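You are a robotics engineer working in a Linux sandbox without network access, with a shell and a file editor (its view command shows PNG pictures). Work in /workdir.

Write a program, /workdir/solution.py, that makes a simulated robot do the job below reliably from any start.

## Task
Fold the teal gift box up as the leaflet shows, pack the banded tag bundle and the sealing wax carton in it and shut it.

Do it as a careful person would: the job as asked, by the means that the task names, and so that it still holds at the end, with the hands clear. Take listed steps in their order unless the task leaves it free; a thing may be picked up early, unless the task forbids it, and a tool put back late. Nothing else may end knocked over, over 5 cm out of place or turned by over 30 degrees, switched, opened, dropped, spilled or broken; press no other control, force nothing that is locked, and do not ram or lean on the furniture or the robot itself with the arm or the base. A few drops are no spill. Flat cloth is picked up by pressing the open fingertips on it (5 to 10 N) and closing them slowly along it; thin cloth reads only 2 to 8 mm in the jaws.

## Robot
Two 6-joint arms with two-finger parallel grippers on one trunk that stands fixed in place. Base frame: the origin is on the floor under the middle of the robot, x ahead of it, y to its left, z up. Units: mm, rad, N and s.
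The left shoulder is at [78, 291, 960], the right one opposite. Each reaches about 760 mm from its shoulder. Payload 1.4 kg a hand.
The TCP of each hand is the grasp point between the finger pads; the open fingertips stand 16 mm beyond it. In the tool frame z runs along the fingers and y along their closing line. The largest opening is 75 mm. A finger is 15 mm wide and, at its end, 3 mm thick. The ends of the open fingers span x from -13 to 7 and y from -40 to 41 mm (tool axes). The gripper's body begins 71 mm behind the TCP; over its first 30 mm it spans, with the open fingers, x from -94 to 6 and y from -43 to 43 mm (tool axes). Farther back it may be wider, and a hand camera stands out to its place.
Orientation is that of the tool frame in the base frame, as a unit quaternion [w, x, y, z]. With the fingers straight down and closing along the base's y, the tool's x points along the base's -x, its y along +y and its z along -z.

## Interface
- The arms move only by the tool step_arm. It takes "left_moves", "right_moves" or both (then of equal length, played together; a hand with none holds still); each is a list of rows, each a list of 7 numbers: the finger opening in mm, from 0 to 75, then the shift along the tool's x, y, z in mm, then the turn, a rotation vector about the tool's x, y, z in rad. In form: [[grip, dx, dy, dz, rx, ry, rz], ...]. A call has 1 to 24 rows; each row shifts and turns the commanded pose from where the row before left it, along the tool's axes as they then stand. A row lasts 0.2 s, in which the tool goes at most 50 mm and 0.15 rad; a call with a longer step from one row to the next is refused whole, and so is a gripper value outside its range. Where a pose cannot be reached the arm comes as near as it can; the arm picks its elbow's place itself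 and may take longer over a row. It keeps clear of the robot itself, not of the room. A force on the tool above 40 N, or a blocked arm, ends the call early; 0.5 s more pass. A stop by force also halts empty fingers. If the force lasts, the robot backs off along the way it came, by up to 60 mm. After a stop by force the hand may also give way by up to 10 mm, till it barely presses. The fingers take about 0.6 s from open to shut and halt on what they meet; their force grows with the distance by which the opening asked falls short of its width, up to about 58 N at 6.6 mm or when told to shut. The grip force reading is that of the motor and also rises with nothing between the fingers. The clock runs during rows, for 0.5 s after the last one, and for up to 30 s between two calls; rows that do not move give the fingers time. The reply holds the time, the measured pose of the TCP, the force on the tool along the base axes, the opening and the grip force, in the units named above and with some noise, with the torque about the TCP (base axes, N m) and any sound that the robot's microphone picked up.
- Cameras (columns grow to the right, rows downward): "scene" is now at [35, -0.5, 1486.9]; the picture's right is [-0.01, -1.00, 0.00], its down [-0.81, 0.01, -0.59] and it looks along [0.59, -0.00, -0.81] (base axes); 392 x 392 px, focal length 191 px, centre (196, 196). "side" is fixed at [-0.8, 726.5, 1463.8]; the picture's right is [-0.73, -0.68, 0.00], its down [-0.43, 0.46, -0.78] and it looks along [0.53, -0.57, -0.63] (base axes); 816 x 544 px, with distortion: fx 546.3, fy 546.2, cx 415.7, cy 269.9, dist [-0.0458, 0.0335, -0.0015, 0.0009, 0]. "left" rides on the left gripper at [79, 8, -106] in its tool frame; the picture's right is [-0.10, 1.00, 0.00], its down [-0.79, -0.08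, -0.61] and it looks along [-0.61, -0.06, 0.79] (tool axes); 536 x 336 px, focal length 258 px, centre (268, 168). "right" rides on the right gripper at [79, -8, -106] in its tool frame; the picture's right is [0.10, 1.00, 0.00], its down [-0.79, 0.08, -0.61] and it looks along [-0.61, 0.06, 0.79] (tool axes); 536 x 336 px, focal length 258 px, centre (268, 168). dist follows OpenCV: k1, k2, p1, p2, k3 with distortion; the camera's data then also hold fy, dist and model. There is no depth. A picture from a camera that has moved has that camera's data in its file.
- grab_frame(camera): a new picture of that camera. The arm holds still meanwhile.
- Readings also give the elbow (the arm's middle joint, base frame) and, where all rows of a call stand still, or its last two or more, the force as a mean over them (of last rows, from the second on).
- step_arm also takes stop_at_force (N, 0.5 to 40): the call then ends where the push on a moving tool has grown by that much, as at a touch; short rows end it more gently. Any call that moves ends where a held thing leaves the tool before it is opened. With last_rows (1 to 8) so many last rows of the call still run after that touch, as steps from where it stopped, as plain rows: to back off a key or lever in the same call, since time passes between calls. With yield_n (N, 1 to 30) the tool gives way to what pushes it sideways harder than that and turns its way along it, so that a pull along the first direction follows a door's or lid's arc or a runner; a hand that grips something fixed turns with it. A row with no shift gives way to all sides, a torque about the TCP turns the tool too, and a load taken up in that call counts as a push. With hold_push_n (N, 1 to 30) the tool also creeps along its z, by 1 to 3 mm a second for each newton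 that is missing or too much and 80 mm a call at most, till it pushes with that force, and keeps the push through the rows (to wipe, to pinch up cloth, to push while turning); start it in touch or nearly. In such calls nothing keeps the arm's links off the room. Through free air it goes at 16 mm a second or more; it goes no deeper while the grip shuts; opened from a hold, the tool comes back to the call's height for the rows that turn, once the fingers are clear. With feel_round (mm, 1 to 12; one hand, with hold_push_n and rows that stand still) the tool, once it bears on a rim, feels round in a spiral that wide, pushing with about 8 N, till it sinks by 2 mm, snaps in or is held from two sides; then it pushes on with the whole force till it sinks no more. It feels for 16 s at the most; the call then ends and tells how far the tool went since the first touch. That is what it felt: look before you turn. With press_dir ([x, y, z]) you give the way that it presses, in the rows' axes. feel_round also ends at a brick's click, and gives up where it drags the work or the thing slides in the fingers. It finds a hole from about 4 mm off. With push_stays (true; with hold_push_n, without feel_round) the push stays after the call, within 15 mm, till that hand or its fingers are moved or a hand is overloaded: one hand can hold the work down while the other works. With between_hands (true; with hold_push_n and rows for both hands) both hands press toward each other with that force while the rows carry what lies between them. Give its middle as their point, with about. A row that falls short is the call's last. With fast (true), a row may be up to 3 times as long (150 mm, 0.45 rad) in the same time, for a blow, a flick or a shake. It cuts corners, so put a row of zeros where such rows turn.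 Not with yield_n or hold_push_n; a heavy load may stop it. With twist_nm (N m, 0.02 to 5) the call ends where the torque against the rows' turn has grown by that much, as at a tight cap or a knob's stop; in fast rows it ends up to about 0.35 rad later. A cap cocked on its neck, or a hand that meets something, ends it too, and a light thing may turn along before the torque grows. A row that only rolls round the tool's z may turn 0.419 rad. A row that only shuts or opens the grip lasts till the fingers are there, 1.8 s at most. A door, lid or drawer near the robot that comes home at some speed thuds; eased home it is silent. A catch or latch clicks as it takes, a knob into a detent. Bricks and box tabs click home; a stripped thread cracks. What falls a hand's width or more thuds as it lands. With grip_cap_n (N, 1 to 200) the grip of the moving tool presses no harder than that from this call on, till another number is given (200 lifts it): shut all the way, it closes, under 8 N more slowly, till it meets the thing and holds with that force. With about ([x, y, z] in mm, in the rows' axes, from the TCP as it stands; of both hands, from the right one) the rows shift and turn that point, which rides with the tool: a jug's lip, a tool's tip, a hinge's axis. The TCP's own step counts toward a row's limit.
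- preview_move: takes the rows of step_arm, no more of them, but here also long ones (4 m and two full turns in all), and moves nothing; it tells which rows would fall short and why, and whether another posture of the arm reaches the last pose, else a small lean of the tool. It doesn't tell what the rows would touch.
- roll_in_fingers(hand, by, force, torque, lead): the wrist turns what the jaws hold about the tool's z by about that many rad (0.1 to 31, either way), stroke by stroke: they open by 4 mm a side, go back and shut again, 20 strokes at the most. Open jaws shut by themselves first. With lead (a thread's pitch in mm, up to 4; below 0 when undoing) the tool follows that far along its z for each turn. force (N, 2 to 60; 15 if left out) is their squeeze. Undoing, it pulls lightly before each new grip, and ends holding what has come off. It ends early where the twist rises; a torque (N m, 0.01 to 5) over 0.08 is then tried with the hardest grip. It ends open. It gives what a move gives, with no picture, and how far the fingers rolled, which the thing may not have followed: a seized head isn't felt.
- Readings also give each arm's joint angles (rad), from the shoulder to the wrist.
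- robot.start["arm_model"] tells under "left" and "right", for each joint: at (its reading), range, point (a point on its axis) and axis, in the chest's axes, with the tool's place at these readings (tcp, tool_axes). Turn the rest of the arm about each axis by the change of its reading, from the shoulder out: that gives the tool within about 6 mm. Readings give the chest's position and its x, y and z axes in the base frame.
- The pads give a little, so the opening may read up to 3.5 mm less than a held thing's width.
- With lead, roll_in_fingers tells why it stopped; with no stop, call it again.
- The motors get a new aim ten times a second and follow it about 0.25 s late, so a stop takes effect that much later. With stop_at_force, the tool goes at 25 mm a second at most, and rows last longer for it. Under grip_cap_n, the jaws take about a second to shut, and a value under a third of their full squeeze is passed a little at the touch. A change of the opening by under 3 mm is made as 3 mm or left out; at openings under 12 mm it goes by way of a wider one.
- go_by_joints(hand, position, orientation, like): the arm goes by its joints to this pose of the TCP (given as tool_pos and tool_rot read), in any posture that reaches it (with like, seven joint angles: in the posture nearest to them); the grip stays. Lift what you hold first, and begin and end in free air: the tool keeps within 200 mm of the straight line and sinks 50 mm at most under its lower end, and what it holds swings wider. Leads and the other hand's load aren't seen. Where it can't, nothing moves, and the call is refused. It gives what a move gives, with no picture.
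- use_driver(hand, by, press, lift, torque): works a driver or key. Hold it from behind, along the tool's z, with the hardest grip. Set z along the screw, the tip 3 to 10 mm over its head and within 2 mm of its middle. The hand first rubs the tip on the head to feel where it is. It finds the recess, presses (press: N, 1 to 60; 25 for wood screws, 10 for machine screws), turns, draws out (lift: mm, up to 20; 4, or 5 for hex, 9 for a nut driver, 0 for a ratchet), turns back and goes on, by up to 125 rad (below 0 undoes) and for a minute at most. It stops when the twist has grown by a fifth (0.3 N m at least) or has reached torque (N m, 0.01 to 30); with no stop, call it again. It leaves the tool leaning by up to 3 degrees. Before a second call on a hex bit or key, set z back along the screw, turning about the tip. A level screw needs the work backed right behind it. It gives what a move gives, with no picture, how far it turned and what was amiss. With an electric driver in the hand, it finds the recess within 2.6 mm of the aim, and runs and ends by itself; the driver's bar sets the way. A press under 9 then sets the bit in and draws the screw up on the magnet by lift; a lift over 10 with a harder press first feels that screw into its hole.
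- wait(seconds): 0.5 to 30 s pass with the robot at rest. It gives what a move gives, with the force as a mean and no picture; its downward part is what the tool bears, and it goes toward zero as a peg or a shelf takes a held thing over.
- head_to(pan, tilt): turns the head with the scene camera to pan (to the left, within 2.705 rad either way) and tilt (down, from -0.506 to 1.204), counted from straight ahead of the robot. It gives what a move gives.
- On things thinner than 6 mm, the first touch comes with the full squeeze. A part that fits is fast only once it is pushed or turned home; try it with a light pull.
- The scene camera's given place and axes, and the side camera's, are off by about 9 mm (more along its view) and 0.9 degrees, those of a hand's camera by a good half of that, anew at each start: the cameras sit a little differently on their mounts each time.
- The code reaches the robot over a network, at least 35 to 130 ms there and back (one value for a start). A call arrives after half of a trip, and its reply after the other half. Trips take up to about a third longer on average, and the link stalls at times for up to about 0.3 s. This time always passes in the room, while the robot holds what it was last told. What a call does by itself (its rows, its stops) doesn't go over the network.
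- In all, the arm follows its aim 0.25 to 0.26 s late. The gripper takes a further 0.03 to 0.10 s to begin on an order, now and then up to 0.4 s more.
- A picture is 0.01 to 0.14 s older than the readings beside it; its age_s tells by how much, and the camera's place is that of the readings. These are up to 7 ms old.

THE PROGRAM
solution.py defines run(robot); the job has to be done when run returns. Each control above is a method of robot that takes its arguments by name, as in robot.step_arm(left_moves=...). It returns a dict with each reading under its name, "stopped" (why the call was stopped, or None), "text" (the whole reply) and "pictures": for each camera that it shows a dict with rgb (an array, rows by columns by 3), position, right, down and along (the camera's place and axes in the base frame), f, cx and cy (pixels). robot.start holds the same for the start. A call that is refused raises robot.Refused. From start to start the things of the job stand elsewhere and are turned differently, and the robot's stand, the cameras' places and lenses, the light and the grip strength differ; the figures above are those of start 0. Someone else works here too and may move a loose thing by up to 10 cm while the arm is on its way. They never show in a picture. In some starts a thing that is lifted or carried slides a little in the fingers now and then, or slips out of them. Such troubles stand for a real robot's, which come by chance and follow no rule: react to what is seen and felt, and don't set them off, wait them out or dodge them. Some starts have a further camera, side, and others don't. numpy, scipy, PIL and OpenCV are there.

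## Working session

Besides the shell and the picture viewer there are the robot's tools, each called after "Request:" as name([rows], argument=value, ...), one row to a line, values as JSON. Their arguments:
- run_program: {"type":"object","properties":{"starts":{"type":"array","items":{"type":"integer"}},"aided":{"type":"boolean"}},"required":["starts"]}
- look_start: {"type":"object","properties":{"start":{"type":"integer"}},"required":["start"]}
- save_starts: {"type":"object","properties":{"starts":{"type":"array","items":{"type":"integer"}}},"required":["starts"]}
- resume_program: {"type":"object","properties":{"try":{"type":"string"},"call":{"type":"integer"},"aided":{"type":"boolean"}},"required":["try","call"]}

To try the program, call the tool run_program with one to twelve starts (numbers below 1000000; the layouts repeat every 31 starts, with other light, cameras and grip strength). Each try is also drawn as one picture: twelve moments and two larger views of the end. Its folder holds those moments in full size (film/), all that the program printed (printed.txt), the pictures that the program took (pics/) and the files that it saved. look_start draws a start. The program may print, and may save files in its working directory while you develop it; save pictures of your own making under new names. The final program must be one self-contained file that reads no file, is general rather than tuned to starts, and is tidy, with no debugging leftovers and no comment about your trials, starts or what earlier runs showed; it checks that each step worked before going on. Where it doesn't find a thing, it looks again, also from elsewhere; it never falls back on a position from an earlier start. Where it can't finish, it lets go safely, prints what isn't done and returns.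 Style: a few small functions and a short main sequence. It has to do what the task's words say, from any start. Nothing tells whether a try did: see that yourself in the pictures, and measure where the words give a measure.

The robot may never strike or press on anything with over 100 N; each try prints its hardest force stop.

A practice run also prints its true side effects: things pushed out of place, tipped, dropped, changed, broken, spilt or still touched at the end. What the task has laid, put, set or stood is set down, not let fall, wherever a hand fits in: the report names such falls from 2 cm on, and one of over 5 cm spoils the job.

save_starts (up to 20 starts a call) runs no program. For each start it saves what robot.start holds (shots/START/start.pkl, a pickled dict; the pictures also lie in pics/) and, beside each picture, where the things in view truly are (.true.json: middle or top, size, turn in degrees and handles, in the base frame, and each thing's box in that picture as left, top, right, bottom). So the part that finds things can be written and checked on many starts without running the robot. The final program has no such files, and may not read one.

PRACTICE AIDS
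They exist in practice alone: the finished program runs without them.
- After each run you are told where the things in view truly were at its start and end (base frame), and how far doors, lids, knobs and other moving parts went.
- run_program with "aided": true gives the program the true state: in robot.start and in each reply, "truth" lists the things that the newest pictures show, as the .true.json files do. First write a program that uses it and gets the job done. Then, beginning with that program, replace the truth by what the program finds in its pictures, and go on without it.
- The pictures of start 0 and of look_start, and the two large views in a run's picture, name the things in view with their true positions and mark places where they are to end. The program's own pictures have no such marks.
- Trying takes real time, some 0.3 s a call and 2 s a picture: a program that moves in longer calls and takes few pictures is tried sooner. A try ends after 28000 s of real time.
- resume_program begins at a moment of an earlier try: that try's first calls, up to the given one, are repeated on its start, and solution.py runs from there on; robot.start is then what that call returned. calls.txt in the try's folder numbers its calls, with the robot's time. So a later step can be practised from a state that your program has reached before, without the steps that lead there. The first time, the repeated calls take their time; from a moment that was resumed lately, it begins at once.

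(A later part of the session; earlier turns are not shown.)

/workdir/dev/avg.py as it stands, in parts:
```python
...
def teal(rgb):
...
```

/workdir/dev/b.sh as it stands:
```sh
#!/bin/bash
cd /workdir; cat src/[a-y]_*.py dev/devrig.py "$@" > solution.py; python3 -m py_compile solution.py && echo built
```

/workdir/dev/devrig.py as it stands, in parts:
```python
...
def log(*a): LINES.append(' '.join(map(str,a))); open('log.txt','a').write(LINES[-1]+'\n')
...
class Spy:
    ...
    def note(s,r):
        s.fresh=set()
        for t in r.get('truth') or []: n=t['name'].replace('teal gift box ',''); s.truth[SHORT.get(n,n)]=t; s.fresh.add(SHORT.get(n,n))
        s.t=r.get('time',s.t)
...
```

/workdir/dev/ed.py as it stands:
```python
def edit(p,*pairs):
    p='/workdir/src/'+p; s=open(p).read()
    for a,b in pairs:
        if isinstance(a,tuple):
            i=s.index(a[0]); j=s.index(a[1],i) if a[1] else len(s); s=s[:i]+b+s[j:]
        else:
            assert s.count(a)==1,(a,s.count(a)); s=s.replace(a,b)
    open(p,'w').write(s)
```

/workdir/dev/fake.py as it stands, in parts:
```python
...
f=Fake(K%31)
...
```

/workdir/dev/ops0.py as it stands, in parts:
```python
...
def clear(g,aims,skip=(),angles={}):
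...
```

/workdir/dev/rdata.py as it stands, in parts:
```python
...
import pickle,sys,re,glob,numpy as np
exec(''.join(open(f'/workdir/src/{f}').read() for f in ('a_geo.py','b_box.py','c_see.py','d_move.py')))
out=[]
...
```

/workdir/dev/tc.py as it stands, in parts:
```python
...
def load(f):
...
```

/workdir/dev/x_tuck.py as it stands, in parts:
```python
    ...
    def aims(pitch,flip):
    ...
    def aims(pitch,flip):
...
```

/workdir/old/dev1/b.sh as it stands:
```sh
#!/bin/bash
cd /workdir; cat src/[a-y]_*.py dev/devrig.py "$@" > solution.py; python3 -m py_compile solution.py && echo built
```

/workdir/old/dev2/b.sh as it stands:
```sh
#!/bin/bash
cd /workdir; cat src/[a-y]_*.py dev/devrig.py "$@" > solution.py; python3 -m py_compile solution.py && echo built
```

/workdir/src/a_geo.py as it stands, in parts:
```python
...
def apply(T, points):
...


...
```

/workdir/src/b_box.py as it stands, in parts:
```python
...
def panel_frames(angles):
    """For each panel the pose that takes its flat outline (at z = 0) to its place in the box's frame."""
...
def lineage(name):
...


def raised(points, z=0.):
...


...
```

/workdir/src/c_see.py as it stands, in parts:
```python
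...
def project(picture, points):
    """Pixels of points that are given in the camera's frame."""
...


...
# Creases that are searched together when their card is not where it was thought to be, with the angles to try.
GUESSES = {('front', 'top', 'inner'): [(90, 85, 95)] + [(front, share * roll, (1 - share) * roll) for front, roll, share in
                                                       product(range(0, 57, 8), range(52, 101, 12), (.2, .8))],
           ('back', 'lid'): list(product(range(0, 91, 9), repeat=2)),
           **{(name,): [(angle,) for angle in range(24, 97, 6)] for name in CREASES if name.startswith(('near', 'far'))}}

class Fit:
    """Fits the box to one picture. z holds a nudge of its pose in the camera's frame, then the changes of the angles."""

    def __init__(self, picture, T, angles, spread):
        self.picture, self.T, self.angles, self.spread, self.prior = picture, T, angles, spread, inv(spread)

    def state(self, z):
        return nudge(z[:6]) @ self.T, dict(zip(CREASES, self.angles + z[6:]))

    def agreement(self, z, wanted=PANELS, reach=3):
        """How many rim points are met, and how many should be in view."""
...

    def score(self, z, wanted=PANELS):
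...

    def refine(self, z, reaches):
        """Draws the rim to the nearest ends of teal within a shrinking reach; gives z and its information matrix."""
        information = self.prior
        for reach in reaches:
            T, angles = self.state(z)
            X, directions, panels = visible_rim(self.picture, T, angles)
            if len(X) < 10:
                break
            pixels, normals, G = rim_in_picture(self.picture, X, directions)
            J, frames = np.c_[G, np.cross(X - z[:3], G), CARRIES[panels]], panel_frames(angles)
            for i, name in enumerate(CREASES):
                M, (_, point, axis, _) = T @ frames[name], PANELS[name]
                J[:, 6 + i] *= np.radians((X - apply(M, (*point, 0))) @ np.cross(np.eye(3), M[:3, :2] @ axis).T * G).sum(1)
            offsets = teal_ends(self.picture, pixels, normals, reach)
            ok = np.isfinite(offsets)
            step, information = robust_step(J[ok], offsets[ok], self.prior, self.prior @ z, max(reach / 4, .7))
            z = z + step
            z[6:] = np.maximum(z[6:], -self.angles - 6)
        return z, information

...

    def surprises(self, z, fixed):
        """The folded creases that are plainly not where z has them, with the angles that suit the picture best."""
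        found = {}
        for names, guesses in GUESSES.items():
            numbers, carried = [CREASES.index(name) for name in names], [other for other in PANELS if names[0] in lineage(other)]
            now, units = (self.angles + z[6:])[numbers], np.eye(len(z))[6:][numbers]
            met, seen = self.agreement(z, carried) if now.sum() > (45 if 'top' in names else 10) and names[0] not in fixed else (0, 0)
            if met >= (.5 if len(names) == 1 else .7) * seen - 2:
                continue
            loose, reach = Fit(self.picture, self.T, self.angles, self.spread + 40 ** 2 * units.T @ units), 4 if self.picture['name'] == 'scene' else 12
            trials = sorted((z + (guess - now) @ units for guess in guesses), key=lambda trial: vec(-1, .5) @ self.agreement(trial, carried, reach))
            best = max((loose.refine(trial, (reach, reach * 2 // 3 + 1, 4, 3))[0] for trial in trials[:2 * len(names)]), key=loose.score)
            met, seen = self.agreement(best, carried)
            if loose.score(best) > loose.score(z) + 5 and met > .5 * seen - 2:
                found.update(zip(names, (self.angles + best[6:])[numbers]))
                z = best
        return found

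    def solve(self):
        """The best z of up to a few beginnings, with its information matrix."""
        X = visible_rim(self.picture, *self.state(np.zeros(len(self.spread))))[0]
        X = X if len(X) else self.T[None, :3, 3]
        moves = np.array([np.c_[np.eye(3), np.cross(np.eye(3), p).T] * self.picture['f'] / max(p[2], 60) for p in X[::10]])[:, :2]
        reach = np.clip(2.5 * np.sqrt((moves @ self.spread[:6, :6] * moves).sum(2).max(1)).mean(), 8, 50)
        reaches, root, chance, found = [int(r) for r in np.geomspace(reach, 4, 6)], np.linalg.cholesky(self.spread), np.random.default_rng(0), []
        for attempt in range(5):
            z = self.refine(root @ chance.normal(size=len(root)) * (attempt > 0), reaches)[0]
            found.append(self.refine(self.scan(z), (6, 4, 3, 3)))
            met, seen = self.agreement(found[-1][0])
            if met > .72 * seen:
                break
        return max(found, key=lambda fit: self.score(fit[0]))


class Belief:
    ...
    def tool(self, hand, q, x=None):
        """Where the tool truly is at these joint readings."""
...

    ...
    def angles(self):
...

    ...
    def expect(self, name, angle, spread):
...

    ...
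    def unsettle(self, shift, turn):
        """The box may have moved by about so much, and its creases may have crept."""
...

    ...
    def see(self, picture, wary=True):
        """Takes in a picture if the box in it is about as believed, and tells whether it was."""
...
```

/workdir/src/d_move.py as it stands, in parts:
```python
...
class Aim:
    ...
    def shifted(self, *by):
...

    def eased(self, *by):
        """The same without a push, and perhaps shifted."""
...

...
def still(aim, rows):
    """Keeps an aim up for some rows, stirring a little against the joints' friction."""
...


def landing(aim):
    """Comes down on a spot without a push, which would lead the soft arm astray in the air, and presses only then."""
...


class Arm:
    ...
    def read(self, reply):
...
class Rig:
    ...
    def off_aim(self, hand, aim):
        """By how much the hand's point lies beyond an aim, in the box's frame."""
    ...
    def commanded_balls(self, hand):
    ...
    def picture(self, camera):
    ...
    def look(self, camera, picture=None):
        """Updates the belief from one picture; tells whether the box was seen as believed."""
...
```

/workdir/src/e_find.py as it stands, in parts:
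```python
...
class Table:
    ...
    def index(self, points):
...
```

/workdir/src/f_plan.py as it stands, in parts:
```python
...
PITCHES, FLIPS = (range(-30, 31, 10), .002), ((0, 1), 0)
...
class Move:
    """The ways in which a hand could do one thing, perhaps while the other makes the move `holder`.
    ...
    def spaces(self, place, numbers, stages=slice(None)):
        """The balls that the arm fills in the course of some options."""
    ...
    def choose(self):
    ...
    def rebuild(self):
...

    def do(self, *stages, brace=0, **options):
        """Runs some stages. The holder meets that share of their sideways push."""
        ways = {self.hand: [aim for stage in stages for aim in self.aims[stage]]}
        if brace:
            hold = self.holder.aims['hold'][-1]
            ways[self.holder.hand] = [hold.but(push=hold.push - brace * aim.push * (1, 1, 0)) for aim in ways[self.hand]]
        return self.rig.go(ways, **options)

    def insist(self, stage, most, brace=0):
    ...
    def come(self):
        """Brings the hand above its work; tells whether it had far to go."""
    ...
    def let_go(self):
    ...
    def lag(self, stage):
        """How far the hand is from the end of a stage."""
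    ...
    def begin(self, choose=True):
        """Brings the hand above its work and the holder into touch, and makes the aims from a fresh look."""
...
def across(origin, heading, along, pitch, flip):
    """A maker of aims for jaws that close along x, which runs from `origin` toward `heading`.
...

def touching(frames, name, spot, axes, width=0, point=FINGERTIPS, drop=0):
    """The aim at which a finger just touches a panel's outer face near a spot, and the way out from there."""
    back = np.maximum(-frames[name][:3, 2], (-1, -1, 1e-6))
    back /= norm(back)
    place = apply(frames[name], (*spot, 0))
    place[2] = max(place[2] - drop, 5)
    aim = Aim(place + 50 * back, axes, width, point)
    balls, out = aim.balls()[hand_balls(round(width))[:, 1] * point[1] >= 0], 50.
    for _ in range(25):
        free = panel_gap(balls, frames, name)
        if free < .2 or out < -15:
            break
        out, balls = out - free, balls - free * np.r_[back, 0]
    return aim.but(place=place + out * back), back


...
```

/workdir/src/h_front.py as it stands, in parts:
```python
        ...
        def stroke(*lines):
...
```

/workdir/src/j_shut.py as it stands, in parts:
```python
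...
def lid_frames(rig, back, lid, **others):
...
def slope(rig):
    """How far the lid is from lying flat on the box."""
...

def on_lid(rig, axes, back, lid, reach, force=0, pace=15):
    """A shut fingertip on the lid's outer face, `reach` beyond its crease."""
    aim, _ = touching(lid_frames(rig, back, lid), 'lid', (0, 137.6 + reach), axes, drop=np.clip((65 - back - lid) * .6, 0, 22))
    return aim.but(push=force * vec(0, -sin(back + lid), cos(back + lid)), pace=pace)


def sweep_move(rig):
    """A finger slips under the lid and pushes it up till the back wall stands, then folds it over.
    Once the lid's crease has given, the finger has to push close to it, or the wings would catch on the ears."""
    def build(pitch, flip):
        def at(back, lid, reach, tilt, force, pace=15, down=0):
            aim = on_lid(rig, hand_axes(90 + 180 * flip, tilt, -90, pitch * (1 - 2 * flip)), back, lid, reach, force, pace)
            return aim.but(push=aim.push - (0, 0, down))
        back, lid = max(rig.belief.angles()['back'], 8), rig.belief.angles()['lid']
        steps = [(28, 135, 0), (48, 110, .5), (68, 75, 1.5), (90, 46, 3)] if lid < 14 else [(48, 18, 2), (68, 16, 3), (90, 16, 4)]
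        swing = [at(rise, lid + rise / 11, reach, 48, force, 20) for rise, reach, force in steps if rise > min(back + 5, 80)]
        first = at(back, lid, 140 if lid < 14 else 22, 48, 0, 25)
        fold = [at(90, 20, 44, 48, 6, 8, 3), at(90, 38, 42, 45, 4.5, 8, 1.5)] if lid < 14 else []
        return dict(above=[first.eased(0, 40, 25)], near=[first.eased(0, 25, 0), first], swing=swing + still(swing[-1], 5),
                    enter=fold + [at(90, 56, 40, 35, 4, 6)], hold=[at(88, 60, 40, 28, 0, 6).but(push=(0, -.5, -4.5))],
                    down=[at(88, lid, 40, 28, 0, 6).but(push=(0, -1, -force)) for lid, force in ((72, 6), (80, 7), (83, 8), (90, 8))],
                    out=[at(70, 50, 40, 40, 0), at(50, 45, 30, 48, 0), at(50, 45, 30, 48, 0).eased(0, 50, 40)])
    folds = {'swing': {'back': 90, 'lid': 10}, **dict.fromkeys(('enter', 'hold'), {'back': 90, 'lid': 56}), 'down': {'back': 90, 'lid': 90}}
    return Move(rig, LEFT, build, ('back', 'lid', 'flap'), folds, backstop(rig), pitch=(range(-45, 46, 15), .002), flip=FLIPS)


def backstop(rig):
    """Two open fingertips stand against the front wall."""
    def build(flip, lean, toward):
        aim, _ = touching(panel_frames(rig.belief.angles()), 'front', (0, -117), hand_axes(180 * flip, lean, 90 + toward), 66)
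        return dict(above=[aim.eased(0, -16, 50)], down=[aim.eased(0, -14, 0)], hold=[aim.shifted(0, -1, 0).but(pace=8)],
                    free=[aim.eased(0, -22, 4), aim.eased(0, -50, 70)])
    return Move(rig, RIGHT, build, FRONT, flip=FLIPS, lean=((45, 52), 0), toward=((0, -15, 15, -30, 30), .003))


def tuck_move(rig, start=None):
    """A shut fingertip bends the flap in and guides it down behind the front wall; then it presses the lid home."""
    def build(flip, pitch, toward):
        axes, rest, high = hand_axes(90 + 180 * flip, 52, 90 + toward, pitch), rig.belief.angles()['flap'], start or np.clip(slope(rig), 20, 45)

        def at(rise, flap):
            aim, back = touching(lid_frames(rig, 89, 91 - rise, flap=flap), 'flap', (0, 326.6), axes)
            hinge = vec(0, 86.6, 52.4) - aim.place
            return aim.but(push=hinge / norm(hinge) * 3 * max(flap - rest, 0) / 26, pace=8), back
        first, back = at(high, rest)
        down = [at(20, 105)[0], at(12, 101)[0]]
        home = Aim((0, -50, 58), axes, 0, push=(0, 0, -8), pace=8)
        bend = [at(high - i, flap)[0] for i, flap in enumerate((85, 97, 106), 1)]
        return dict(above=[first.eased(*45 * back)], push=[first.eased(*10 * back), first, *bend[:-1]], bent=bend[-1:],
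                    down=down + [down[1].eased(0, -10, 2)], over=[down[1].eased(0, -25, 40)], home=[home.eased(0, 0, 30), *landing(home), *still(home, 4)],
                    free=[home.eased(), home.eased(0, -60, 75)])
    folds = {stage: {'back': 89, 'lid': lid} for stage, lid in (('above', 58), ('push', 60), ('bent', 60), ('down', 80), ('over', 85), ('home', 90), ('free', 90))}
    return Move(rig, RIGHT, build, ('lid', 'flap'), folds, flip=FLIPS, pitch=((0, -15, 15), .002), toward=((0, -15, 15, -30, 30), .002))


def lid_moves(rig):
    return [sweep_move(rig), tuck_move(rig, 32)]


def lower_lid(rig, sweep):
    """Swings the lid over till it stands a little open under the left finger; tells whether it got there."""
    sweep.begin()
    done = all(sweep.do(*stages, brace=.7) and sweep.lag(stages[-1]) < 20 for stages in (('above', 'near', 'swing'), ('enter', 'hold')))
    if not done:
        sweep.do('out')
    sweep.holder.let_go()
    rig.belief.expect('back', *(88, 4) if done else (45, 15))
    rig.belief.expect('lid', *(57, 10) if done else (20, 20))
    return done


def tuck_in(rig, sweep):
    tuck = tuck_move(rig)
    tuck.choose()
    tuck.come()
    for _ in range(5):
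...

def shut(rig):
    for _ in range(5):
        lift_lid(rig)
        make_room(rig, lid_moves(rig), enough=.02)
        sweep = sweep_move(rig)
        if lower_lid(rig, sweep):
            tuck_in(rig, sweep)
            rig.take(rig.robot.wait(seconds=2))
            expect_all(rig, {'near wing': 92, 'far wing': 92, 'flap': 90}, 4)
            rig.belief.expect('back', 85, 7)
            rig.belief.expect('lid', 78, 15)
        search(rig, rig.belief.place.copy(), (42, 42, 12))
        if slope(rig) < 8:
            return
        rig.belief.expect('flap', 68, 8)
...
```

View /workdir/v/a.png

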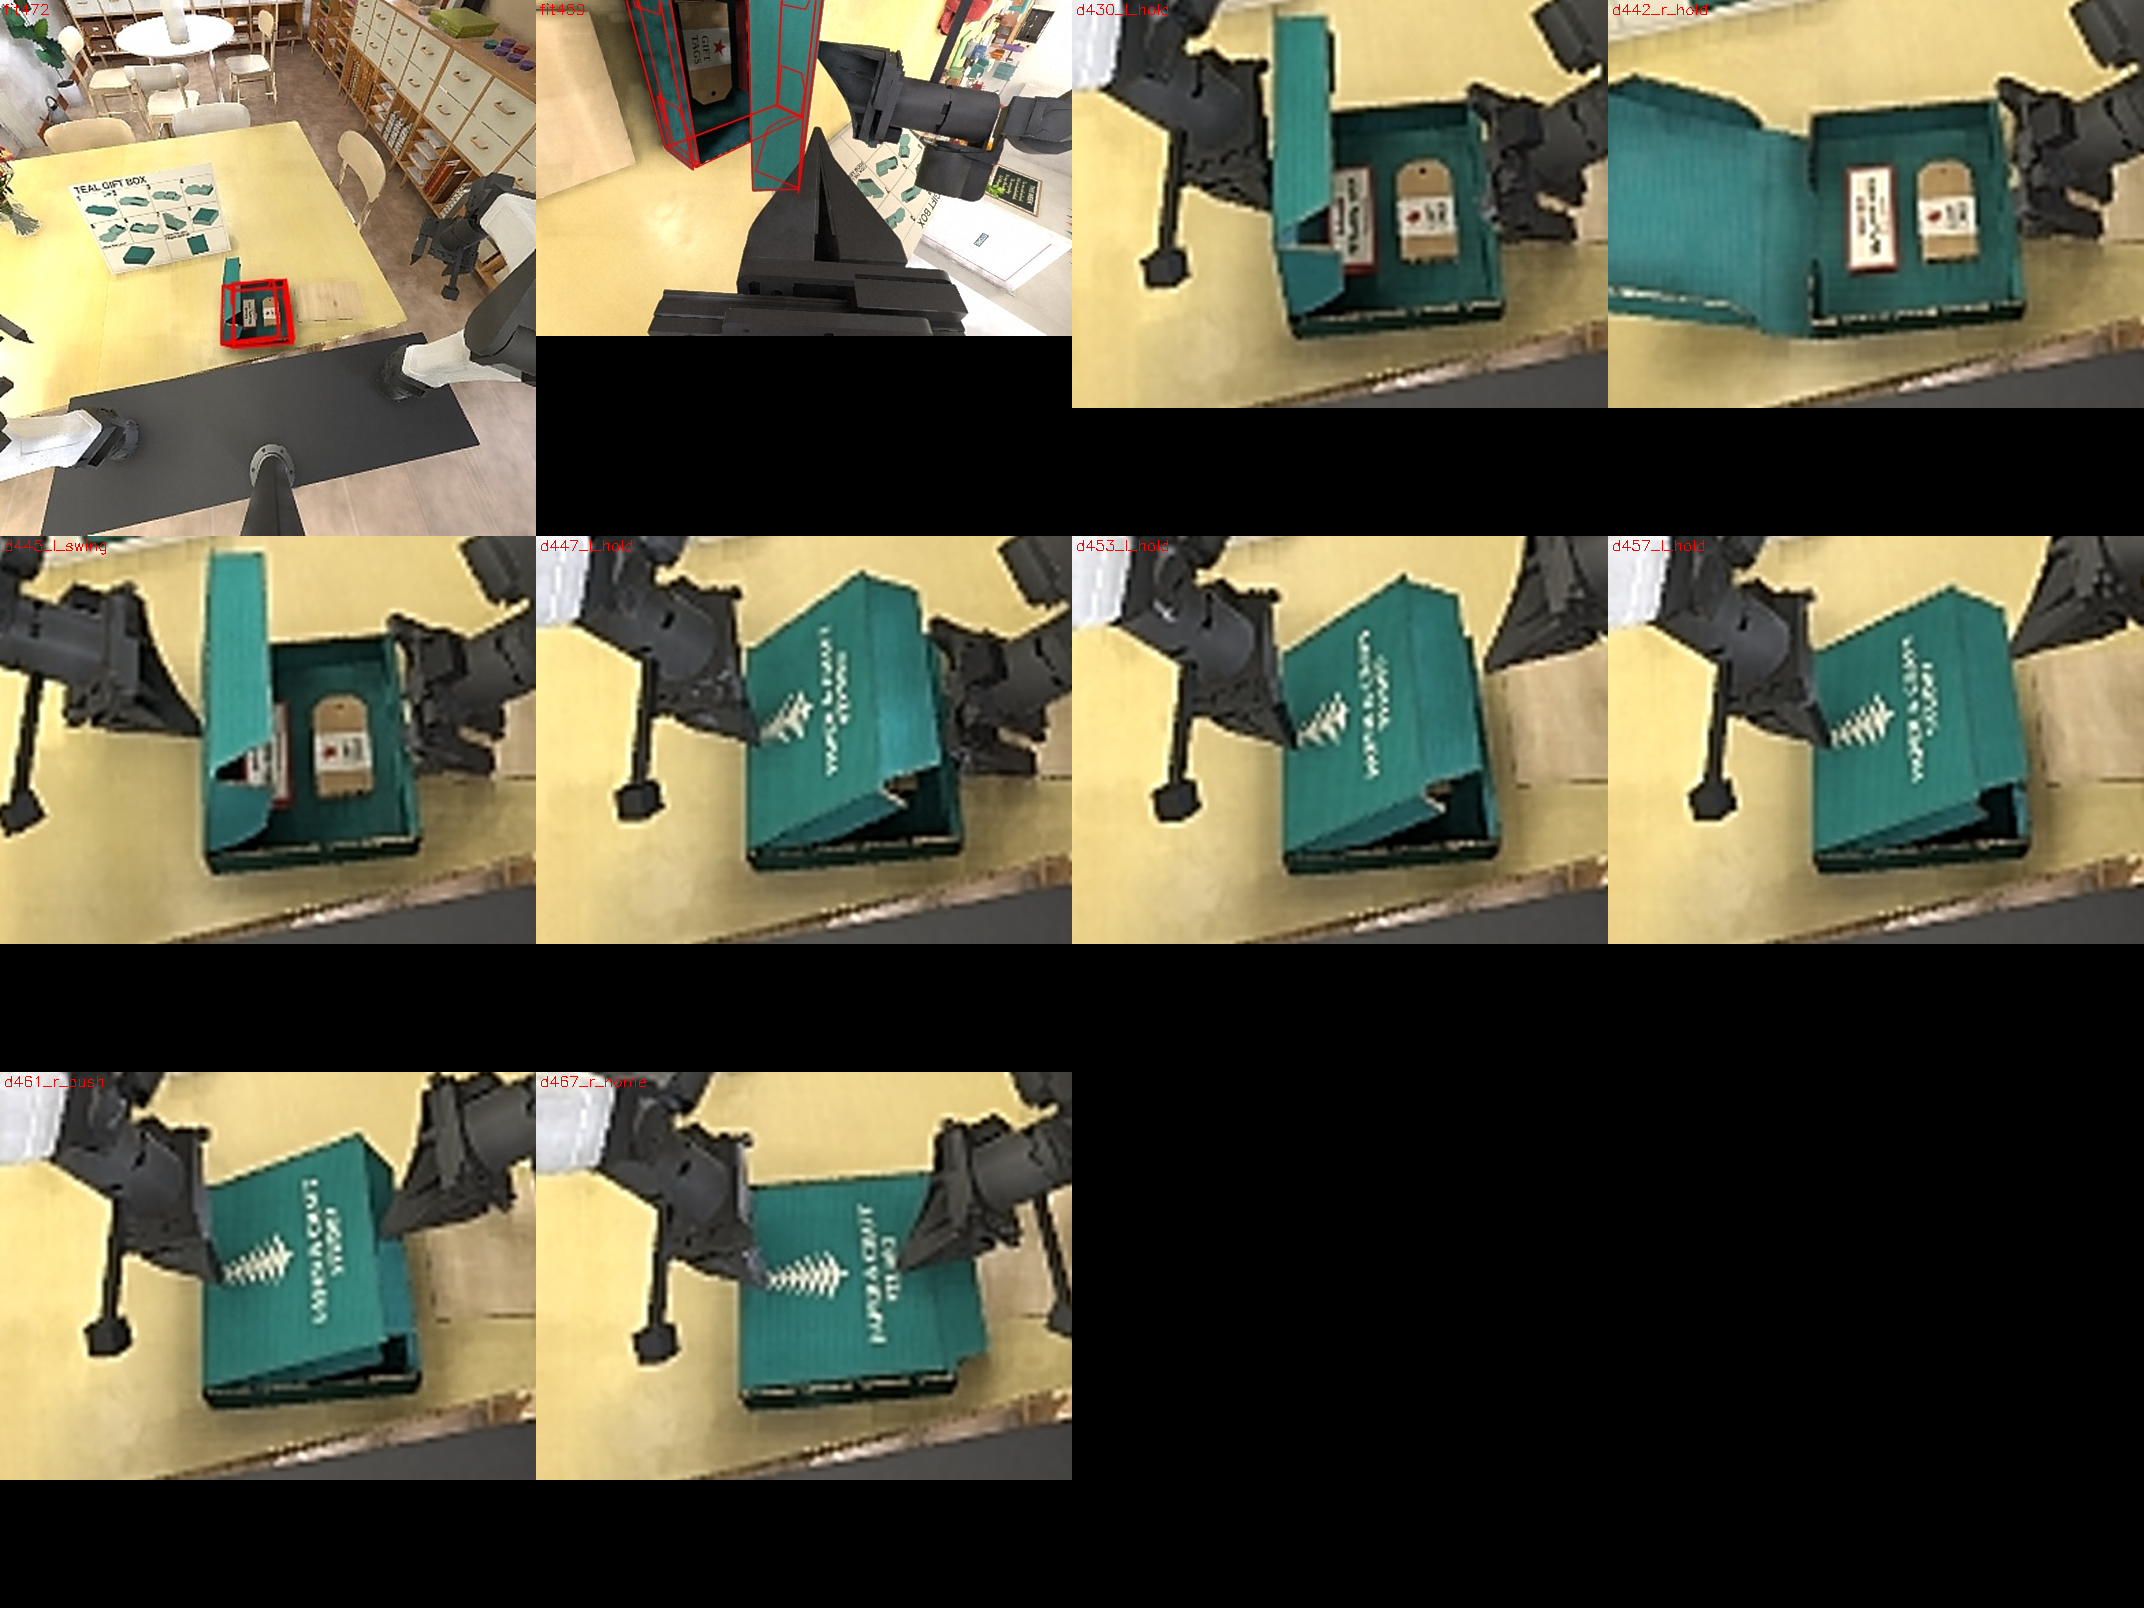

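```bash
cd /workdir; cp -r src old/src_056; cat > /tmp/e1.py <<'EOF'
exec(open('/workdir/dev/ed.py').read())
edit('f_plan.py',
('''    def do(self, *stages, brace=0, **options):
        """Runs some stages. The holder meets that share of their sideways push."""
        ways = {self.hand: [aim for stage in stages for aim in self.aims[stage]]}
        if brace:
            hold = self.holder.aims['hold'][-1]
            ways[self.holder.hand] = [hold.but(push=hold.push - brace * aim.push * (1, 1, 0)) for aim in ways[self.hand]]
        return self.rig.go(ways, **options)
''','''    def do(self, *stages, brace=0, meanwhile='hold', **options):
        """Runs some stages. The holder meets that share of their sideways push, and may go through a stage of its own."""
        ways = {self.hand: [aim for stage in stages for aim in self.aims[stage]]}
        if brace:
            holds = self.holder.aims[meanwhile][-(meanwhile == 'hold'):]
            ways[self.holder.hand] = [hold.but(push=hold.push - brace * aim.push * (1, 1, 0))
                                      for aim, hold in zip(ways[self.hand], holds + holds[-1:] * len(ways[self.hand]))]
        return self.rig.go(ways, **options)
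'''),
('''def touching(frames''','''def stroke(at, *lines):
    """Aims for the lower one of two leaning fingers, three from each line to the next.

    A line holds the fingertip's place (ahead and up), the hand's tilt, its opening, and its push ahead and down.
    """
    return [at(x, z, tilt, width, -1, (ahead, -down), grip=width * (width > 14))
            for a, b in zip(lines, lines[1:]) for x, z, tilt, width, ahead, down in np.linspace(a, b, 4)[1:]]


def touching(frames'''))
edit('c_see.py',("(.5 if len(names) == 1 else .7) * seen - 2","{1: .5, 2: 2, 3: .7}[len(names)] * seen - 2"))
edit('j_shut.py',
(('def on_lid(','def backstop('),'''def sweep_move(rig):
    """A finger slips under the lid and pushes it up till the back wall stands. Then the jaws open:
    the upper finger folds the lid over till the lower one meets the back wall."""
    def build(pitch, flip):
        at, (back, lid) = across((0, 86.6), -90, 0, pitch, flip), (rig.belief.angles()[name] for name in ('back', 'lid'))

        def under(back, lid, reach, force):
            aim, _ = touching(lid_frames(rig, back, lid), 'lid', (0, 137.6 + reach), at(0, 0, 48, 0).axes, drop=np.clip((65 - back - lid) * .6, 0, 22))
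            return aim.but(push=force * vec(0, -sin(back + lid), cos(back + lid)), pace=20)
        if back + lid < 70:
            first = under(max(back, 8), lid, 140, 0)
            stages = dict(above=[first.eased(0, 40, 25)], near=[first.eased(0, 25, 0), first], swing=[
                under(rise, lid + rise / 11, reach, force) for rise, reach, force in ((28, 135, 0), (48, 110, .5), (68, 75, 1.5), (90, 46, 3)) if rise > back + 5])
            stages['swing'] += stroke(at, (2, 97, 48, 0, 3, 0), *[(-44, 42, 50, 72, 3, 1)] * 3)
        else:
            x = -51 * cos(back) - 50 * cos(back + lid) - 62
            stages = dict(above=[at(x - 30, 80, 50, 72, -1)], near=[at(x, 42, 50, 72, -1)], swing=stroke(at, (x, 42, 50, 72, 0, 0), (x / 2, 42, 50, 72, 2, 1)))
        force = 11 if lid < 20 else 4
        return dict(stages, fold=stroke(at, (-40, 42, 50, 72, 3, 1), (-30, 44, 50, 72, force, force / 2), (-1.4, 44, 50, 72, .7 * force + 2, 4), (-1.4, 43, 44, 64, 6, 4),
                                        (-1.4, 42, 35, 54, 4, 4.5)), hold=[at(-1.4, 42, 35, 54, -1, (.5, -4.5))],
                    down=stroke(at, (-1.4, 42, 35, 54, 0, 4.5), (-1.4, 42, 24, 48, 0, 6)), home=[at(-1.4, 42, 16, 46, -1, (.5, -7.5))],
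                    free=[at(-6, 46, 20, 50, -1), at(-30, 60, 35, 60, -1), at(-110, 60, 45, 60, -1), at(-130, 90, 45, 60, -1)])
    folds = {'swing': {'back': 90, 'lid': 10}, **{stage: {'back': 90, 'lid': lid} for stage, lid in (('fold', 66), ('hold', 66), ('down', 80), ('home', 90), ('free', 90))}}
    return Move(rig, LEFT, build, ('back', 'lid', 'flap'), folds, backstop(rig), pitch=(range(-45, 46, 15), .002), flip=FLIPS)


'''),
("'front', (0, -117), hand_axes","'front', (0, -126), hand_axes"),
(('def tuck_move(','def shut('),'''def tuck_move(rig, start=None):
    """A shut finger bends the flap in till it lies flat on the finger, upright, and leads it down behind the front wall.
    Then it presses the lid home."""
    def build(flip, pitch):
        at, rest, high = across((0, 0), 90, 0, pitch, flip), rig.belief.angles()['flap'], start or np.clip(slope(rig), 17, 40)

        def on_flap(rise, flap, force, tilt=14):
            aim, back = touching(lid_frames(rig, 89, 91 - rise, flap=flap), 'flap', (0, 329), at(0, 0, tilt, 0).axes)
            hinge = vec(0, 86.6, 52.4) - aim.place
            return aim.but(push=hinge / norm(hinge) * force, pace=8), back
        first, back = on_flap(high, rest, 0, 30)
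        bend = [on_flap(high, rest + t * (90 + high - rest), 7 * t, 30 - 16 * t)[0] for t in (.25, .5, .75, 1)]
        down = [on_flap(rise, 90 + rise, 9.5)[0] for rise in np.linspace(high, 12, 4)]
        home = Aim((0, -55, 55), first.axes, 0, push=(0, 0, -9), pace=8)
        return dict(above=[on_flap(high, rest, 0, 42)[0].eased(0, -45, 15)], bend=[first.eased(*10 * back), first, *bend, *still(down[0], 3)],
                    down=down[1:] + still(down[-1], 2), over=[down[-1].eased(0, 0, 1), down[-1].eased(0, -12, 6), down[-1].eased(0, -16, 45)],
                    home=[home.eased(0, 0, 40), *landing(home), *still(home, 12)], free=[home.eased(), home.eased(0, -60, 75)])
    folds = {stage: {'back': 89, 'lid': lid} for stage, lid in (('above', 66), ('bend', 66), ('down', 80), ('over', 85), ('home', 90), ('free', 90))}
    return Move(rig, RIGHT, build, ('lid', 'flap'), folds, flip=FLIPS, pitch=(range(-40, 41, 10), .002))


def lid_moves(rig):
    return [sweep_move(rig), tuck_move(rig, 24)]


def lower_lid(rig, sweep):
    """Swings the lid over till it stands a little open under the left finger; tells whether it got there."""
    sweep.begin()
    done = all(sweep.do(*stages, brace=.7, grip_cap_n=200) and sweep.lag(stages[-1]) < 18 for stages in (('above', 'near', 'swing'), ('fold', 'hold')))
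    if not done:
        sweep.let_go()
    sweep.holder.let_go()
    rig.belief.expect('back', *(89, 3) if done else (45, 15))
    rig.belief.expect('lid', *(66, 9) if done else (20, 20))
    return done


def tuck_in(rig, sweep):
    tuck = tuck_move(rig)
    tuck.choose()
    tuck.come()
    for _ in range(5):
        tuck.rebuild()
        tuck.do('above')
        rig.belief.unsettle(4, 2)
        if not (rig.look(RIGHT) or rig.look('scene')) or 19 < slope(rig) < 32:
            break
        change = np.clip(.5 * (slope(rig) - 25), -8, 8)
        for stage in ('hold', 'down', 'home'):
            sweep.aims[stage] = [aim.shifted(0, 0, -change) for aim in sweep.aims[stage]]
        sweep.do('hold', 'hold', 'hold')
        rig.belief.expect('lid', rig.belief.angles()['lid'] + change, 7)
    tuck.rebuild()
    tuck.holder, sweep.landed = sweep, rig.off_aim(LEFT, sweep.aims['hold'][-1])
    tuck.do('above', 'bend', brace=.9)
    tuck.do('down', brace=.9, meanwhile='down')
    tuck.do('over', 'home', brace=.9, meanwhile='home')
    tuck.let_go()
    sweep.let_go()


'''))
EOF
python3 /tmp/e1.py; cat dev/td.py; cat dev/fake.py | head -70
```

```text
"""re-run all saved looks of a run; print surprises against the truth"""
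import sys,re; A=sys.argv[1:]; sys.argv=['x']; __name__='y'; exec(open('/workdir/dev/tc.py').read())
old=Fit.surprises; F=[]
def new(s,*a): r=old(s,*a); F.append(r); return r
Fit.surprises=new; tot=0; N=0
for s in A[1:]:
    txt=open(f'runs/{A[0]}_start{s}/log.txt').read()
    if s not in('9',): txt=txt.split('== fold front')[0]
    for n,cam in re.findall(r'^(\d+) \d+s look ([lrs])',txt,re.M)[8:]:
        g,p,t,d=load(f'runs/{A[0]}_start{s}/look{int(n):03d}.pkl'); F.clear(); a0=g.belief.angles()
        if t.get('front',0)>80:
            for k,v in LOCKED.items(): g.belief.expect(k,v,1)
            g.belief.fixed=tuple(LOCKED)
        t0=time.time(); ok=g.belief.see(p); tot+=time.time()-t0; N+=1; a=g.belief.angles()
        if any(F) or not ok: print(s,n,cam,ok,*[f'{k}:{a0[k]:.0f}>{v:.0f}>{a[k]:.0f}/{t[k]:.0f}' for r in F for k,v in r.items()],flush=True)
print(N,tot/N)
"""A kinematic stand-in for the robot: checks that a script runs and stays in reach."""
import sys,pickle,os,json,glob
K=int(sys.argv[1]); os.makedirs(f'/tmp/fake_start{K}',exist_ok=True); os.chdir(f'/tmp/fake_start{K}'); open('log.txt','w')
src=open('/workdir/solution.py').read(); exec(compile(src,'/workdir/solution.py','exec'))
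from scipy.spatial.transform import Rotation
TV,PLACE0,THINGS=pickle.load(open('/workdir/v/tables.pkl','rb'))[K%31]
class Fake:
    class Refused(Exception): pass
    def __init__(s,start):
        s.start=dict(pickle.load(open(f'/workdir/shots/{start}/start.pkl','rb')))
        s.T={h:pose(s.start[h+'_tool_pos'],Rotation.from_quat(np.roll(s.start[h+'_tool_rot'],-1)).as_matrix()) for h in HANDS}; s.w={h:75 for h in HANDS}; s.t=0; s.cap=200; s.item=0
    def reply(s):
        r={'stopped':None,'time':s.t}
        for h in HANDS: r.update({h+'_tool_pos':s.T[h][:3,3],h+'_tool_rot':np.roll(Rotation.from_matrix(s.T[h][:3,:3]).as_quat(),1),h+'_gripper_width':s.w[h] or (45 if s.cap==11 else 7),h+'_wrist_force':[0,0,0],h+'_gripper_force':0})
        return r
    def step_arm(s,**kw):
        s.cap=kw.get('grip_cap_n',s.cap); json.dumps(kw)
        for h in HANDS:
            assert len(kw.get(h+'_moves',[]))<=24
            for row in kw.get(h+'_moves',[]):
                k=3 if kw.get('fast') else 1
                assert norm(row[1:4])<=50*k and norm(row[4:])<=.15*k and 0<=row[0]<=75,row
                s.T[h]=s.T[h]@nudge(vec(*row[1:])); s.w[h]=row[0]
        s.t+=.6+.2*max(len(kw.get(h+'_moves',[])) for h in HANDS)
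        G=gap(*[arm_balls(h,backward(h,s.T[h]),s.w[h]) for h in HANDS])
        if G<40: log('   GAP',round(G))
        return s.reply()
    def wait(s,seconds): s.t+=seconds; return s.reply()
    def head_to(s,**k): return s.reply()
    def grab_frame(s,camera): return {'pictures':s.start['pictures']}
SNAP=False; LIMIT=5000
Rig.look=lambda s,c,p=None: True
Rig.picture=lambda s,c: None
Rig.touched=lambda *a: None
Rig.off_aim=lambda *a: np.zeros(3)
def find_box(rig,*a): rig.belief.assume(60,PLACE0,(1,1,1)); rig.heard='click'; return True
Table.__init__=lambda s,*a: s.__dict__.update(TV)
Rig.outer_share=lambda *a: .2
def spot_items(rig,p,items,packed):
    for i in items:
        if i.place is None: i.place=vec(*THINGS[i.name]['centre'][:2],THINGS[i.name]['yaw'])
    return True
Item.locate=lambda s,rig,p,m,*a: (1,vec(*m))
@wrap(globals(),'draw_nearer')
def _(old,g,item): old(g,item); d=SHOULDER[RIGHT][:2]-item.place[:2]; item.place[:2]+=60*d/norm(d); log('DRAWN')
@wrap(globals(),'click_move')
def _(old,g,*a): g.heard='click, click'; return old(g,*a)
@wrap(globals(),'shift_box')
def _(old,g,m,goal): old(g,m,goal); g.belief.place[:]=goal
@wrap(Belief,'expect')
def _(old,b,n,a,s): old(b,n,{('front',42):50,('lid',78):90,('back',85):88}.get((n,a),a+3*(a>80 and n.endswith(' ear'))),s)
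f=Fake(K%31)
if STATE:
    d=pickle.load(open(STATE,'rb')); f.T={h:d['arms'][h]['command'] for h in HANDS}
run(f)
```

```bash
cd /workdir; cat dev/tc.py | head -30; cat > dev/p3.py <<'EOF'
LIMIT=1000
STATES={9:'/workdir/runs/053_start9/state418.pkl'}
def plan(): return [shut]
EOF
bash dev/b.sh dev/p3.py; cat > /tmp/t1.py <<'EOF'
import sys; sys.argv=['x']; __name__='y'; exec(open('/workdir/dev/tc.py').read())
for n in (435,436,472):
    g,p,t,d=load(f'runs/053_start9/look{n}.pkl'); a0=g.belief.angles(); t0=time.time(); ok=g.belief.see(p); a=g.belief.angles()
    print(n,ok,[(k,round(a0[k]),round(a[k]),round(t[k])) for k in('back','lid','flap')],round(time.time()-t0,1))
EOF
python3 /tmp/t1.py; cat > /tmp/p.py <<'EOF'
LIMIT=1000
STATE='/workdir/runs/053_start9/state418.pkl'
def plan(): return [shut]
EOF
bash dev/b.sh /tmp/p.py; python3 dev/fake.py 9; cut -c1-150 /tmp/fake_start9/log.txt | head -50; bash dev/b.sh dev/p3.py
```

```text
"""re-run saved looks with the front chain believed as after a raise / lift"""
import os; os.environ['OMP_NUM_THREADS']=os.environ['OPENBLAS_NUM_THREADS']='1'
import glob,sys,pickle,time,copy
exec(''.join(open(f).read() for f in sorted(glob.glob('/workdir/src/[a-y]_*.py'))))
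def load(f):
    d=pickle.load(open(f,'rb')); g=Rig.__new__(Rig); b=g.belief=Belief(d['belief']['mounts']); b.__dict__.update(copy.deepcopy(d['belief']))
    return g,g.prepared(d['picture']),{n:t['now'] for n,t in d['truth'].items() if 'now' in t},d
if __name__=='__main__':
  for s in sys.argv[1:]:
    txt=open(f'runs/051_start{s}/log.txt').read(); txt=txt[txt.index('== lock_front'):]; import re
    for n,cam in re.findall(r'^(\d+) \d+s look ([rs])',txt,re.M)[:9]:
        f=f'runs/051_start{s}/look{int(n):03d}.pkl'; g,p,t,d=load(f)
        if t['front']>80: break
        b=g.belief; b.expect('front',48,8); b.expect('top',44,22); b.expect('inner',44,22); i,j=(b.ANGLE+CREASES.index(k) for k in('top','inner')); b.P[i,j]=b.P[j,i]=-.93*22**2
        t0=time.time(); ok=b.see(p); a=b.angles()
        print(s,n,cam,ok,*[f'{k[0]}{a[k]:.0f}/{t[k]:.0f}' for k in('front','top','inner')],f'{time.time()-t0:.1f}s',flush=True)
built
435 True [('back', 45, 38, 39), ('lid', 20, 2, 0), ('flap', 62, 62, 61)] 1.5
436 True [('back', 38, 38, 39), ('lid', 2, 2, 0), ('flap', 68, 68, 61)] 1.1
472 True [('back', 85, 56, 53), ('lid', 78, 117, 50), ('flap', 90, 90, 47)] 1.1
built
real 1 sim 51
== shut
== lift_lid
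418 0s MARK lift_lid flap=61 nfe=90 fw=94 nw=92 inner=90 top=89 front=89 near=89 back=20 fbe=86 nbe=89 ffe=90 far=90
== lower_lid
  > sweep_move l pi0 fl1 s0.14 c0.00 pair0.14
  > backstop r fl1 le45 to0 s0.14 c0.00 pair0.00
423 10s   r above+down+hold e[0 0 0] g66/0   
425 17s   l above+near+swing e[0 0 0] g72/0  h[0 0 0] 
426 20s   l fold+hold e[0 0 0] g54/0  h[0 0 0] 
427 21s MARK lower_lid 
  > tuck_move r fl0 pi0 s0.11 c0.03 pair0.11
   GAP 32
430 29s   r above+bend e[0 0 0] g7/0  h[0 0 0] 
   GAP 33
431 31s   r down e[0 0 0] g7/0  h[0 0 0] 
433 38s   r over+home e[0 0 0] g7/0  h[0 0 0] 
438 49s MARK shut 
built
```

```bash
cd /workdir; cat > /tmp/t2.py <<'EOF'
import sys; sys.argv=['x']; __name__='y'; exec(open('/workdir/dev/tc.py').read())
g,p,t,d=load('runs/053_start9/look472.pkl'); b=g.belief
old=Fit.surprises
def new(s,z,fixed):
    idx=[6+CREASES.index(k) for k in('back','lid','flap')]; car=[o for o in PANELS if 'back' in lineage(o)]
    for gs in [(88,90,90),(53,50,47),(53,50,90),(54,54,58),(54,45,58),(63,45,58),(56,117,90),(45,54,58)]:
        zz=z.copy(); zz[idx]=vec(*gs)-s.angles[np.array(idx)-6]; print(gs,np.round(s.agreement(zz,car,4)),np.round(s.agreement(zz)))
    print(z[:6].round(2)); return {}
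Fit.surprises=new; b.see(p)
print(b.place,d['truth']['teal gift box'])
EOF
python3 /tmp/t2.py
```

```text
(88, 90, 90) [52. 99.] [ 97. 155.]
(53, 50, 47) [ 86. 104.] [140. 171.]
(53, 50, 90) [66. 94.] [116. 160.]
(54, 54, 58) [18. 46.] [ 74. 108.]
(54, 45, 58) [ 72. 113.] [121. 182.]
(63, 45, 58) [14. 47.] [ 70. 109.]
(56, 117, 90) [125. 151.] [172. 210.]
(45, 54, 58) [ 32. 111.] [ 83. 181.]
[ 3.560e+00  1.158e+01 -8.570e+00 -0.000e+00  0.000e+00  1.000e-02]
[318.75923953 -30.65624861  -5.36343841] {'name': 'teal gift box', 'centre': [324.0, -34.0, 751.0], 'size': [188.0, 173.0, 3.0], 'yaw': -5.0, 'tilt': 0, 'foot_top_z': [750.0, 753.0]}
```

```bash
cd /workdir; cat > /tmp/e2.py <<'EOF'
exec(open('/workdir/dev/ed.py').read())
edit('c_see.py',
(('GUESSES = {','class Fit:'),'''GUESSES = {('front', 'top', 'inner'): [(90, 85, 95)] + [(front, roll / 2, roll / 2) for front, roll in product(range(0, 57, 7), range(56, 111, 9))],
           ('back', 'lid', 'flap'): [(88, 90, 90)] + list(product(range(9, 91, 9), range(0, 73, 6), [58])),
           **{(name,): [(angle,) for angle in range(24, 97, 6)] for name in CREASES if name.startswith(('near', 'far'))}}


'''),
('''    def refine(self, z, reaches):''','''    def cover(self, z):
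        """By how much (cm2) the teal outweighs all else where the box should be seen."""
        (T, angles), teal = self.state(z), self.picture['teal']
        shape = np.zeros(teal.shape, np.uint8)
        for name, F in panel_frames(angles).items():
            X = apply(T @ F, raised(RIMS[name]))
            if (X[:, 2] > 30).any():
                cv2.fillConvexPoly(shape, cv2.convexHull(np.round(project(self.picture, X[X[:, 2] > 30])).astype(np.int32)), 1)
        return np.nansum(np.sign(teal[shape > 0] - .14)) * (norm(self.T[:3, 3]) / self.picture['f'] / 10) ** 2

    def refine(self, z, reaches):'''),
(('    def surprises(self','    def solve('),'''    def surprises(self, z, fixed):
        """The folded creases that are plainly not where z has them, with the angles that suit the picture best."""
        found = {}
        for names, guesses in GUESSES.items():
            numbers, carried = [CREASES.index(name) for name in names], [other for other in PANELS if names[0] in lineage(other)]
            now, units = (self.angles + z[6:])[numbers], np.eye(len(z))[6:][numbers]
            if now[:2 + ('top' in names)].sum() < (45 if 'top' in names else 10) or names[0] in fixed:
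                continue
            met, seen = self.agreement(z, carried)
            if len(names) == 1 and met >= .5 * seen - 2:
                continue
            trials = sorted((z + (guess - now) @ units for guess in guesses), key=self.cover)[::-1]
            if len(names) > 1 and met >= .7 * seen - 2 and self.cover(trials[0]) < self.cover(z) + 8:
                continue
            reach, best = 4 if self.picture['name'] == 'scene' else 12, (5 + self.worth(z), z)
            if len(names) == 1:
                trials.sort(key=lambda trial: vec(-1, .5) @ self.agreement(trial, carried, reach))
            for trial in trials[:2 * len(names)]:
                afresh = trial @ units.T @ units
                other = Fit(self.picture, self.T, self.angles + afresh[6:], self.spread + 7 ** 2 * units.T @ units)
                fitted = other.refine(trial - afresh, (reach, reach * 2 // 3 + 1, 4, 3))[0]
                met, seen = other.agreement(fitted, carried)
                if other.worth(fitted) > best[0] and met > .5 * seen - 2:
                    best = (other.worth(fitted), fitted + afresh)
            if best[1] is not z:
                found.update(zip(names, (self.angles + best[1][6:])[numbers]))
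                z = best[1]
        return found

    def worth(self, z):
        return self.score(z) + self.cover(z)

'''))
edit('j_shut.py',('''    tuck = tuck_move(rig)
    tuck.choose()''','''    tuck = tuck_move(rig)
    tuck.costs += .004 * np.maximum(APART + 55 - gap(tuck.spaces(rig.belief.place, range(len(tuck.options))), rig.commanded_balls(LEFT)), 0)
    tuck.choose()'''))
EOF
python3 /tmp/e2.py; python3 /tmp/t1.py; bash dev/b.sh /tmp/p.py; python3 dev/fake.py 9; cut -c1-150 /tmp/fake_start9/log.txt | sed -n 9,20p; bash dev/b.sh dev/p3.py
cat > dev/te.py <<'EOF'
"""re-run the looks of the front phase; errors against the truth: te.py RUN starts (SRC=dir for another source)"""
import os,sys,re; A=sys.argv[1:]; sys.argv=['x']; __name__='y'; exec(open('/workdir/dev/tc.py').read().replace('/workdir/src',os.environ.get('SRC','/workdir/src')))
old=Fit.surprises; F=[]
def new(s,*a): r=old(s,*a); F.append(r); return r
Fit.surprises=new; tot=0; N=0; bad=0; lost=0
for s in A[1:]:
    txt=open(f'runs/{A[0]}_start{s}/log.txt').read(); txt=txt[txt.index('== fold top'):]
    for n,cam in re.findall(r'^(\d+) \d+s look ([lrs])',txt,re.M)[:45]:
        g,p,t,d=load(f'runs/{A[0]}_start{s}/look{int(n):03d}.pkl'); F.clear(); a0=g.belief.angles()
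        if 'front' not in d['fresh'] or a0['top']>125 or a0['top']+a0['inner']<45: continue
        wary=min(apply(g.belief.tool(h,q),FINGERTIPS)[2] for h,(q,w) in p['arms'].items())>TABLE+45
        if not wary: continue
        t0=time.time(); ok=g.belief.see(p); tot+=time.time()-t0; N+=1; a=g.belief.angles(); f=lambda a:f"{a['front']:.0f},{a['top']+a['inner']:.0f}"
        wrong=ok and (abs(a['front']-t['front'])>8 or abs(a['top']+a['inner']-t['top']-t['inner'])>16); bad+=wrong; lost+=not ok
        if wrong or any(F): print(s,n,cam,'WRONG' if wrong else ok,f(a0),'>',f(a),'/',f(t),[k for r in F for k in r if k not in FRONT],any(F),flush=True)
print(N,'wrong',bad,'lost',lost,round(tot/N,2))
EOF
(python3 dev/te.py 052 23 25 27 21 14 6 1 3 7 8 10 11 > /tmp/te_new.txt 2>&1 &) ; (SRC=/workdir/old/src_056 python3 dev/te.py 052 23 25 27 21 14 6 1 3 7 8 10 11 > /tmp/te_old.txt 2>&1 &)
```

```text
435 True [('back', 45, 38, 39), ('lid', 20, 2, 0), ('flap', 62, 62, 61)] 0.8
436 True [('back', 38, 38, 39), ('lid', 2, 2, 0), ('flap', 68, 68, 61)] 0.5
472 True [('back', 85, 52, 53), ('lid', 78, 49, 50), ('flap', 90, 64, 47)] 1.3
built
real 1 sim 51
426 20s   l fold+hold e[0 0 0] g54/0  h[0 0 0] 
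427 21s MARK lower_lid 
  > tuck_move r fl0 pi0 s-0.12 c0.25 pair-0.12
   GAP 32
430 29s   r above+bend e[0 0 0] g7/0  h[0 0 0] 
   GAP 33
431 31s   r down e[0 0 0] g7/0  h[0 0 0] 
433 38s   r over+home e[0 0 0] g7/0  h[0 0 0] 
438 49s MARK shut 
built
```

```bash
cd /workdir; cat > /tmp/e3.py <<'EOF'
exec(open('/workdir/dev/ed.py').read())
edit('j_shut.py',('''    tuck.costs += .004 * np.maximum(APART + 55 - gap(tuck.spaces(rig.belief.place, range(len(tuck.options))), rig.commanded_balls(LEFT)), 0)
''',''),("'bend', brace=.9","'bend', brace=.6"),("'down', brace=.9","'down', brace=.6"),("'home', brace=.9","'home', brace=.6"),("90 + rise, 9.5)","90 + rise, 8.5)"))
EOF
python3 /tmp/e3.py; bash dev/b.sh /tmp/p.py; python3 dev/fake.py 9; cut -c1-150 /tmp/fake_start9/log.txt | sed -n 9,20p; bash dev/b.sh dev/p3.py
```

```text
built
real 2 sim 51
426 20s   l fold+hold e[0 0 0] g54/0  h[0 0 0] 
427 21s MARK lower_lid 
  > tuck_move r fl0 pi0 s0.11 c0.03 pair0.11
430 29s   r above+bend e[0 0 0] g7/0  h[0 0 0] 
431 31s   r down e[0 0 0] g7/0  h[0 0 0] 
433 38s   r over+home e[0 0 0] g7/0  h[0 0 0] 
438 49s MARK shut 
built
```

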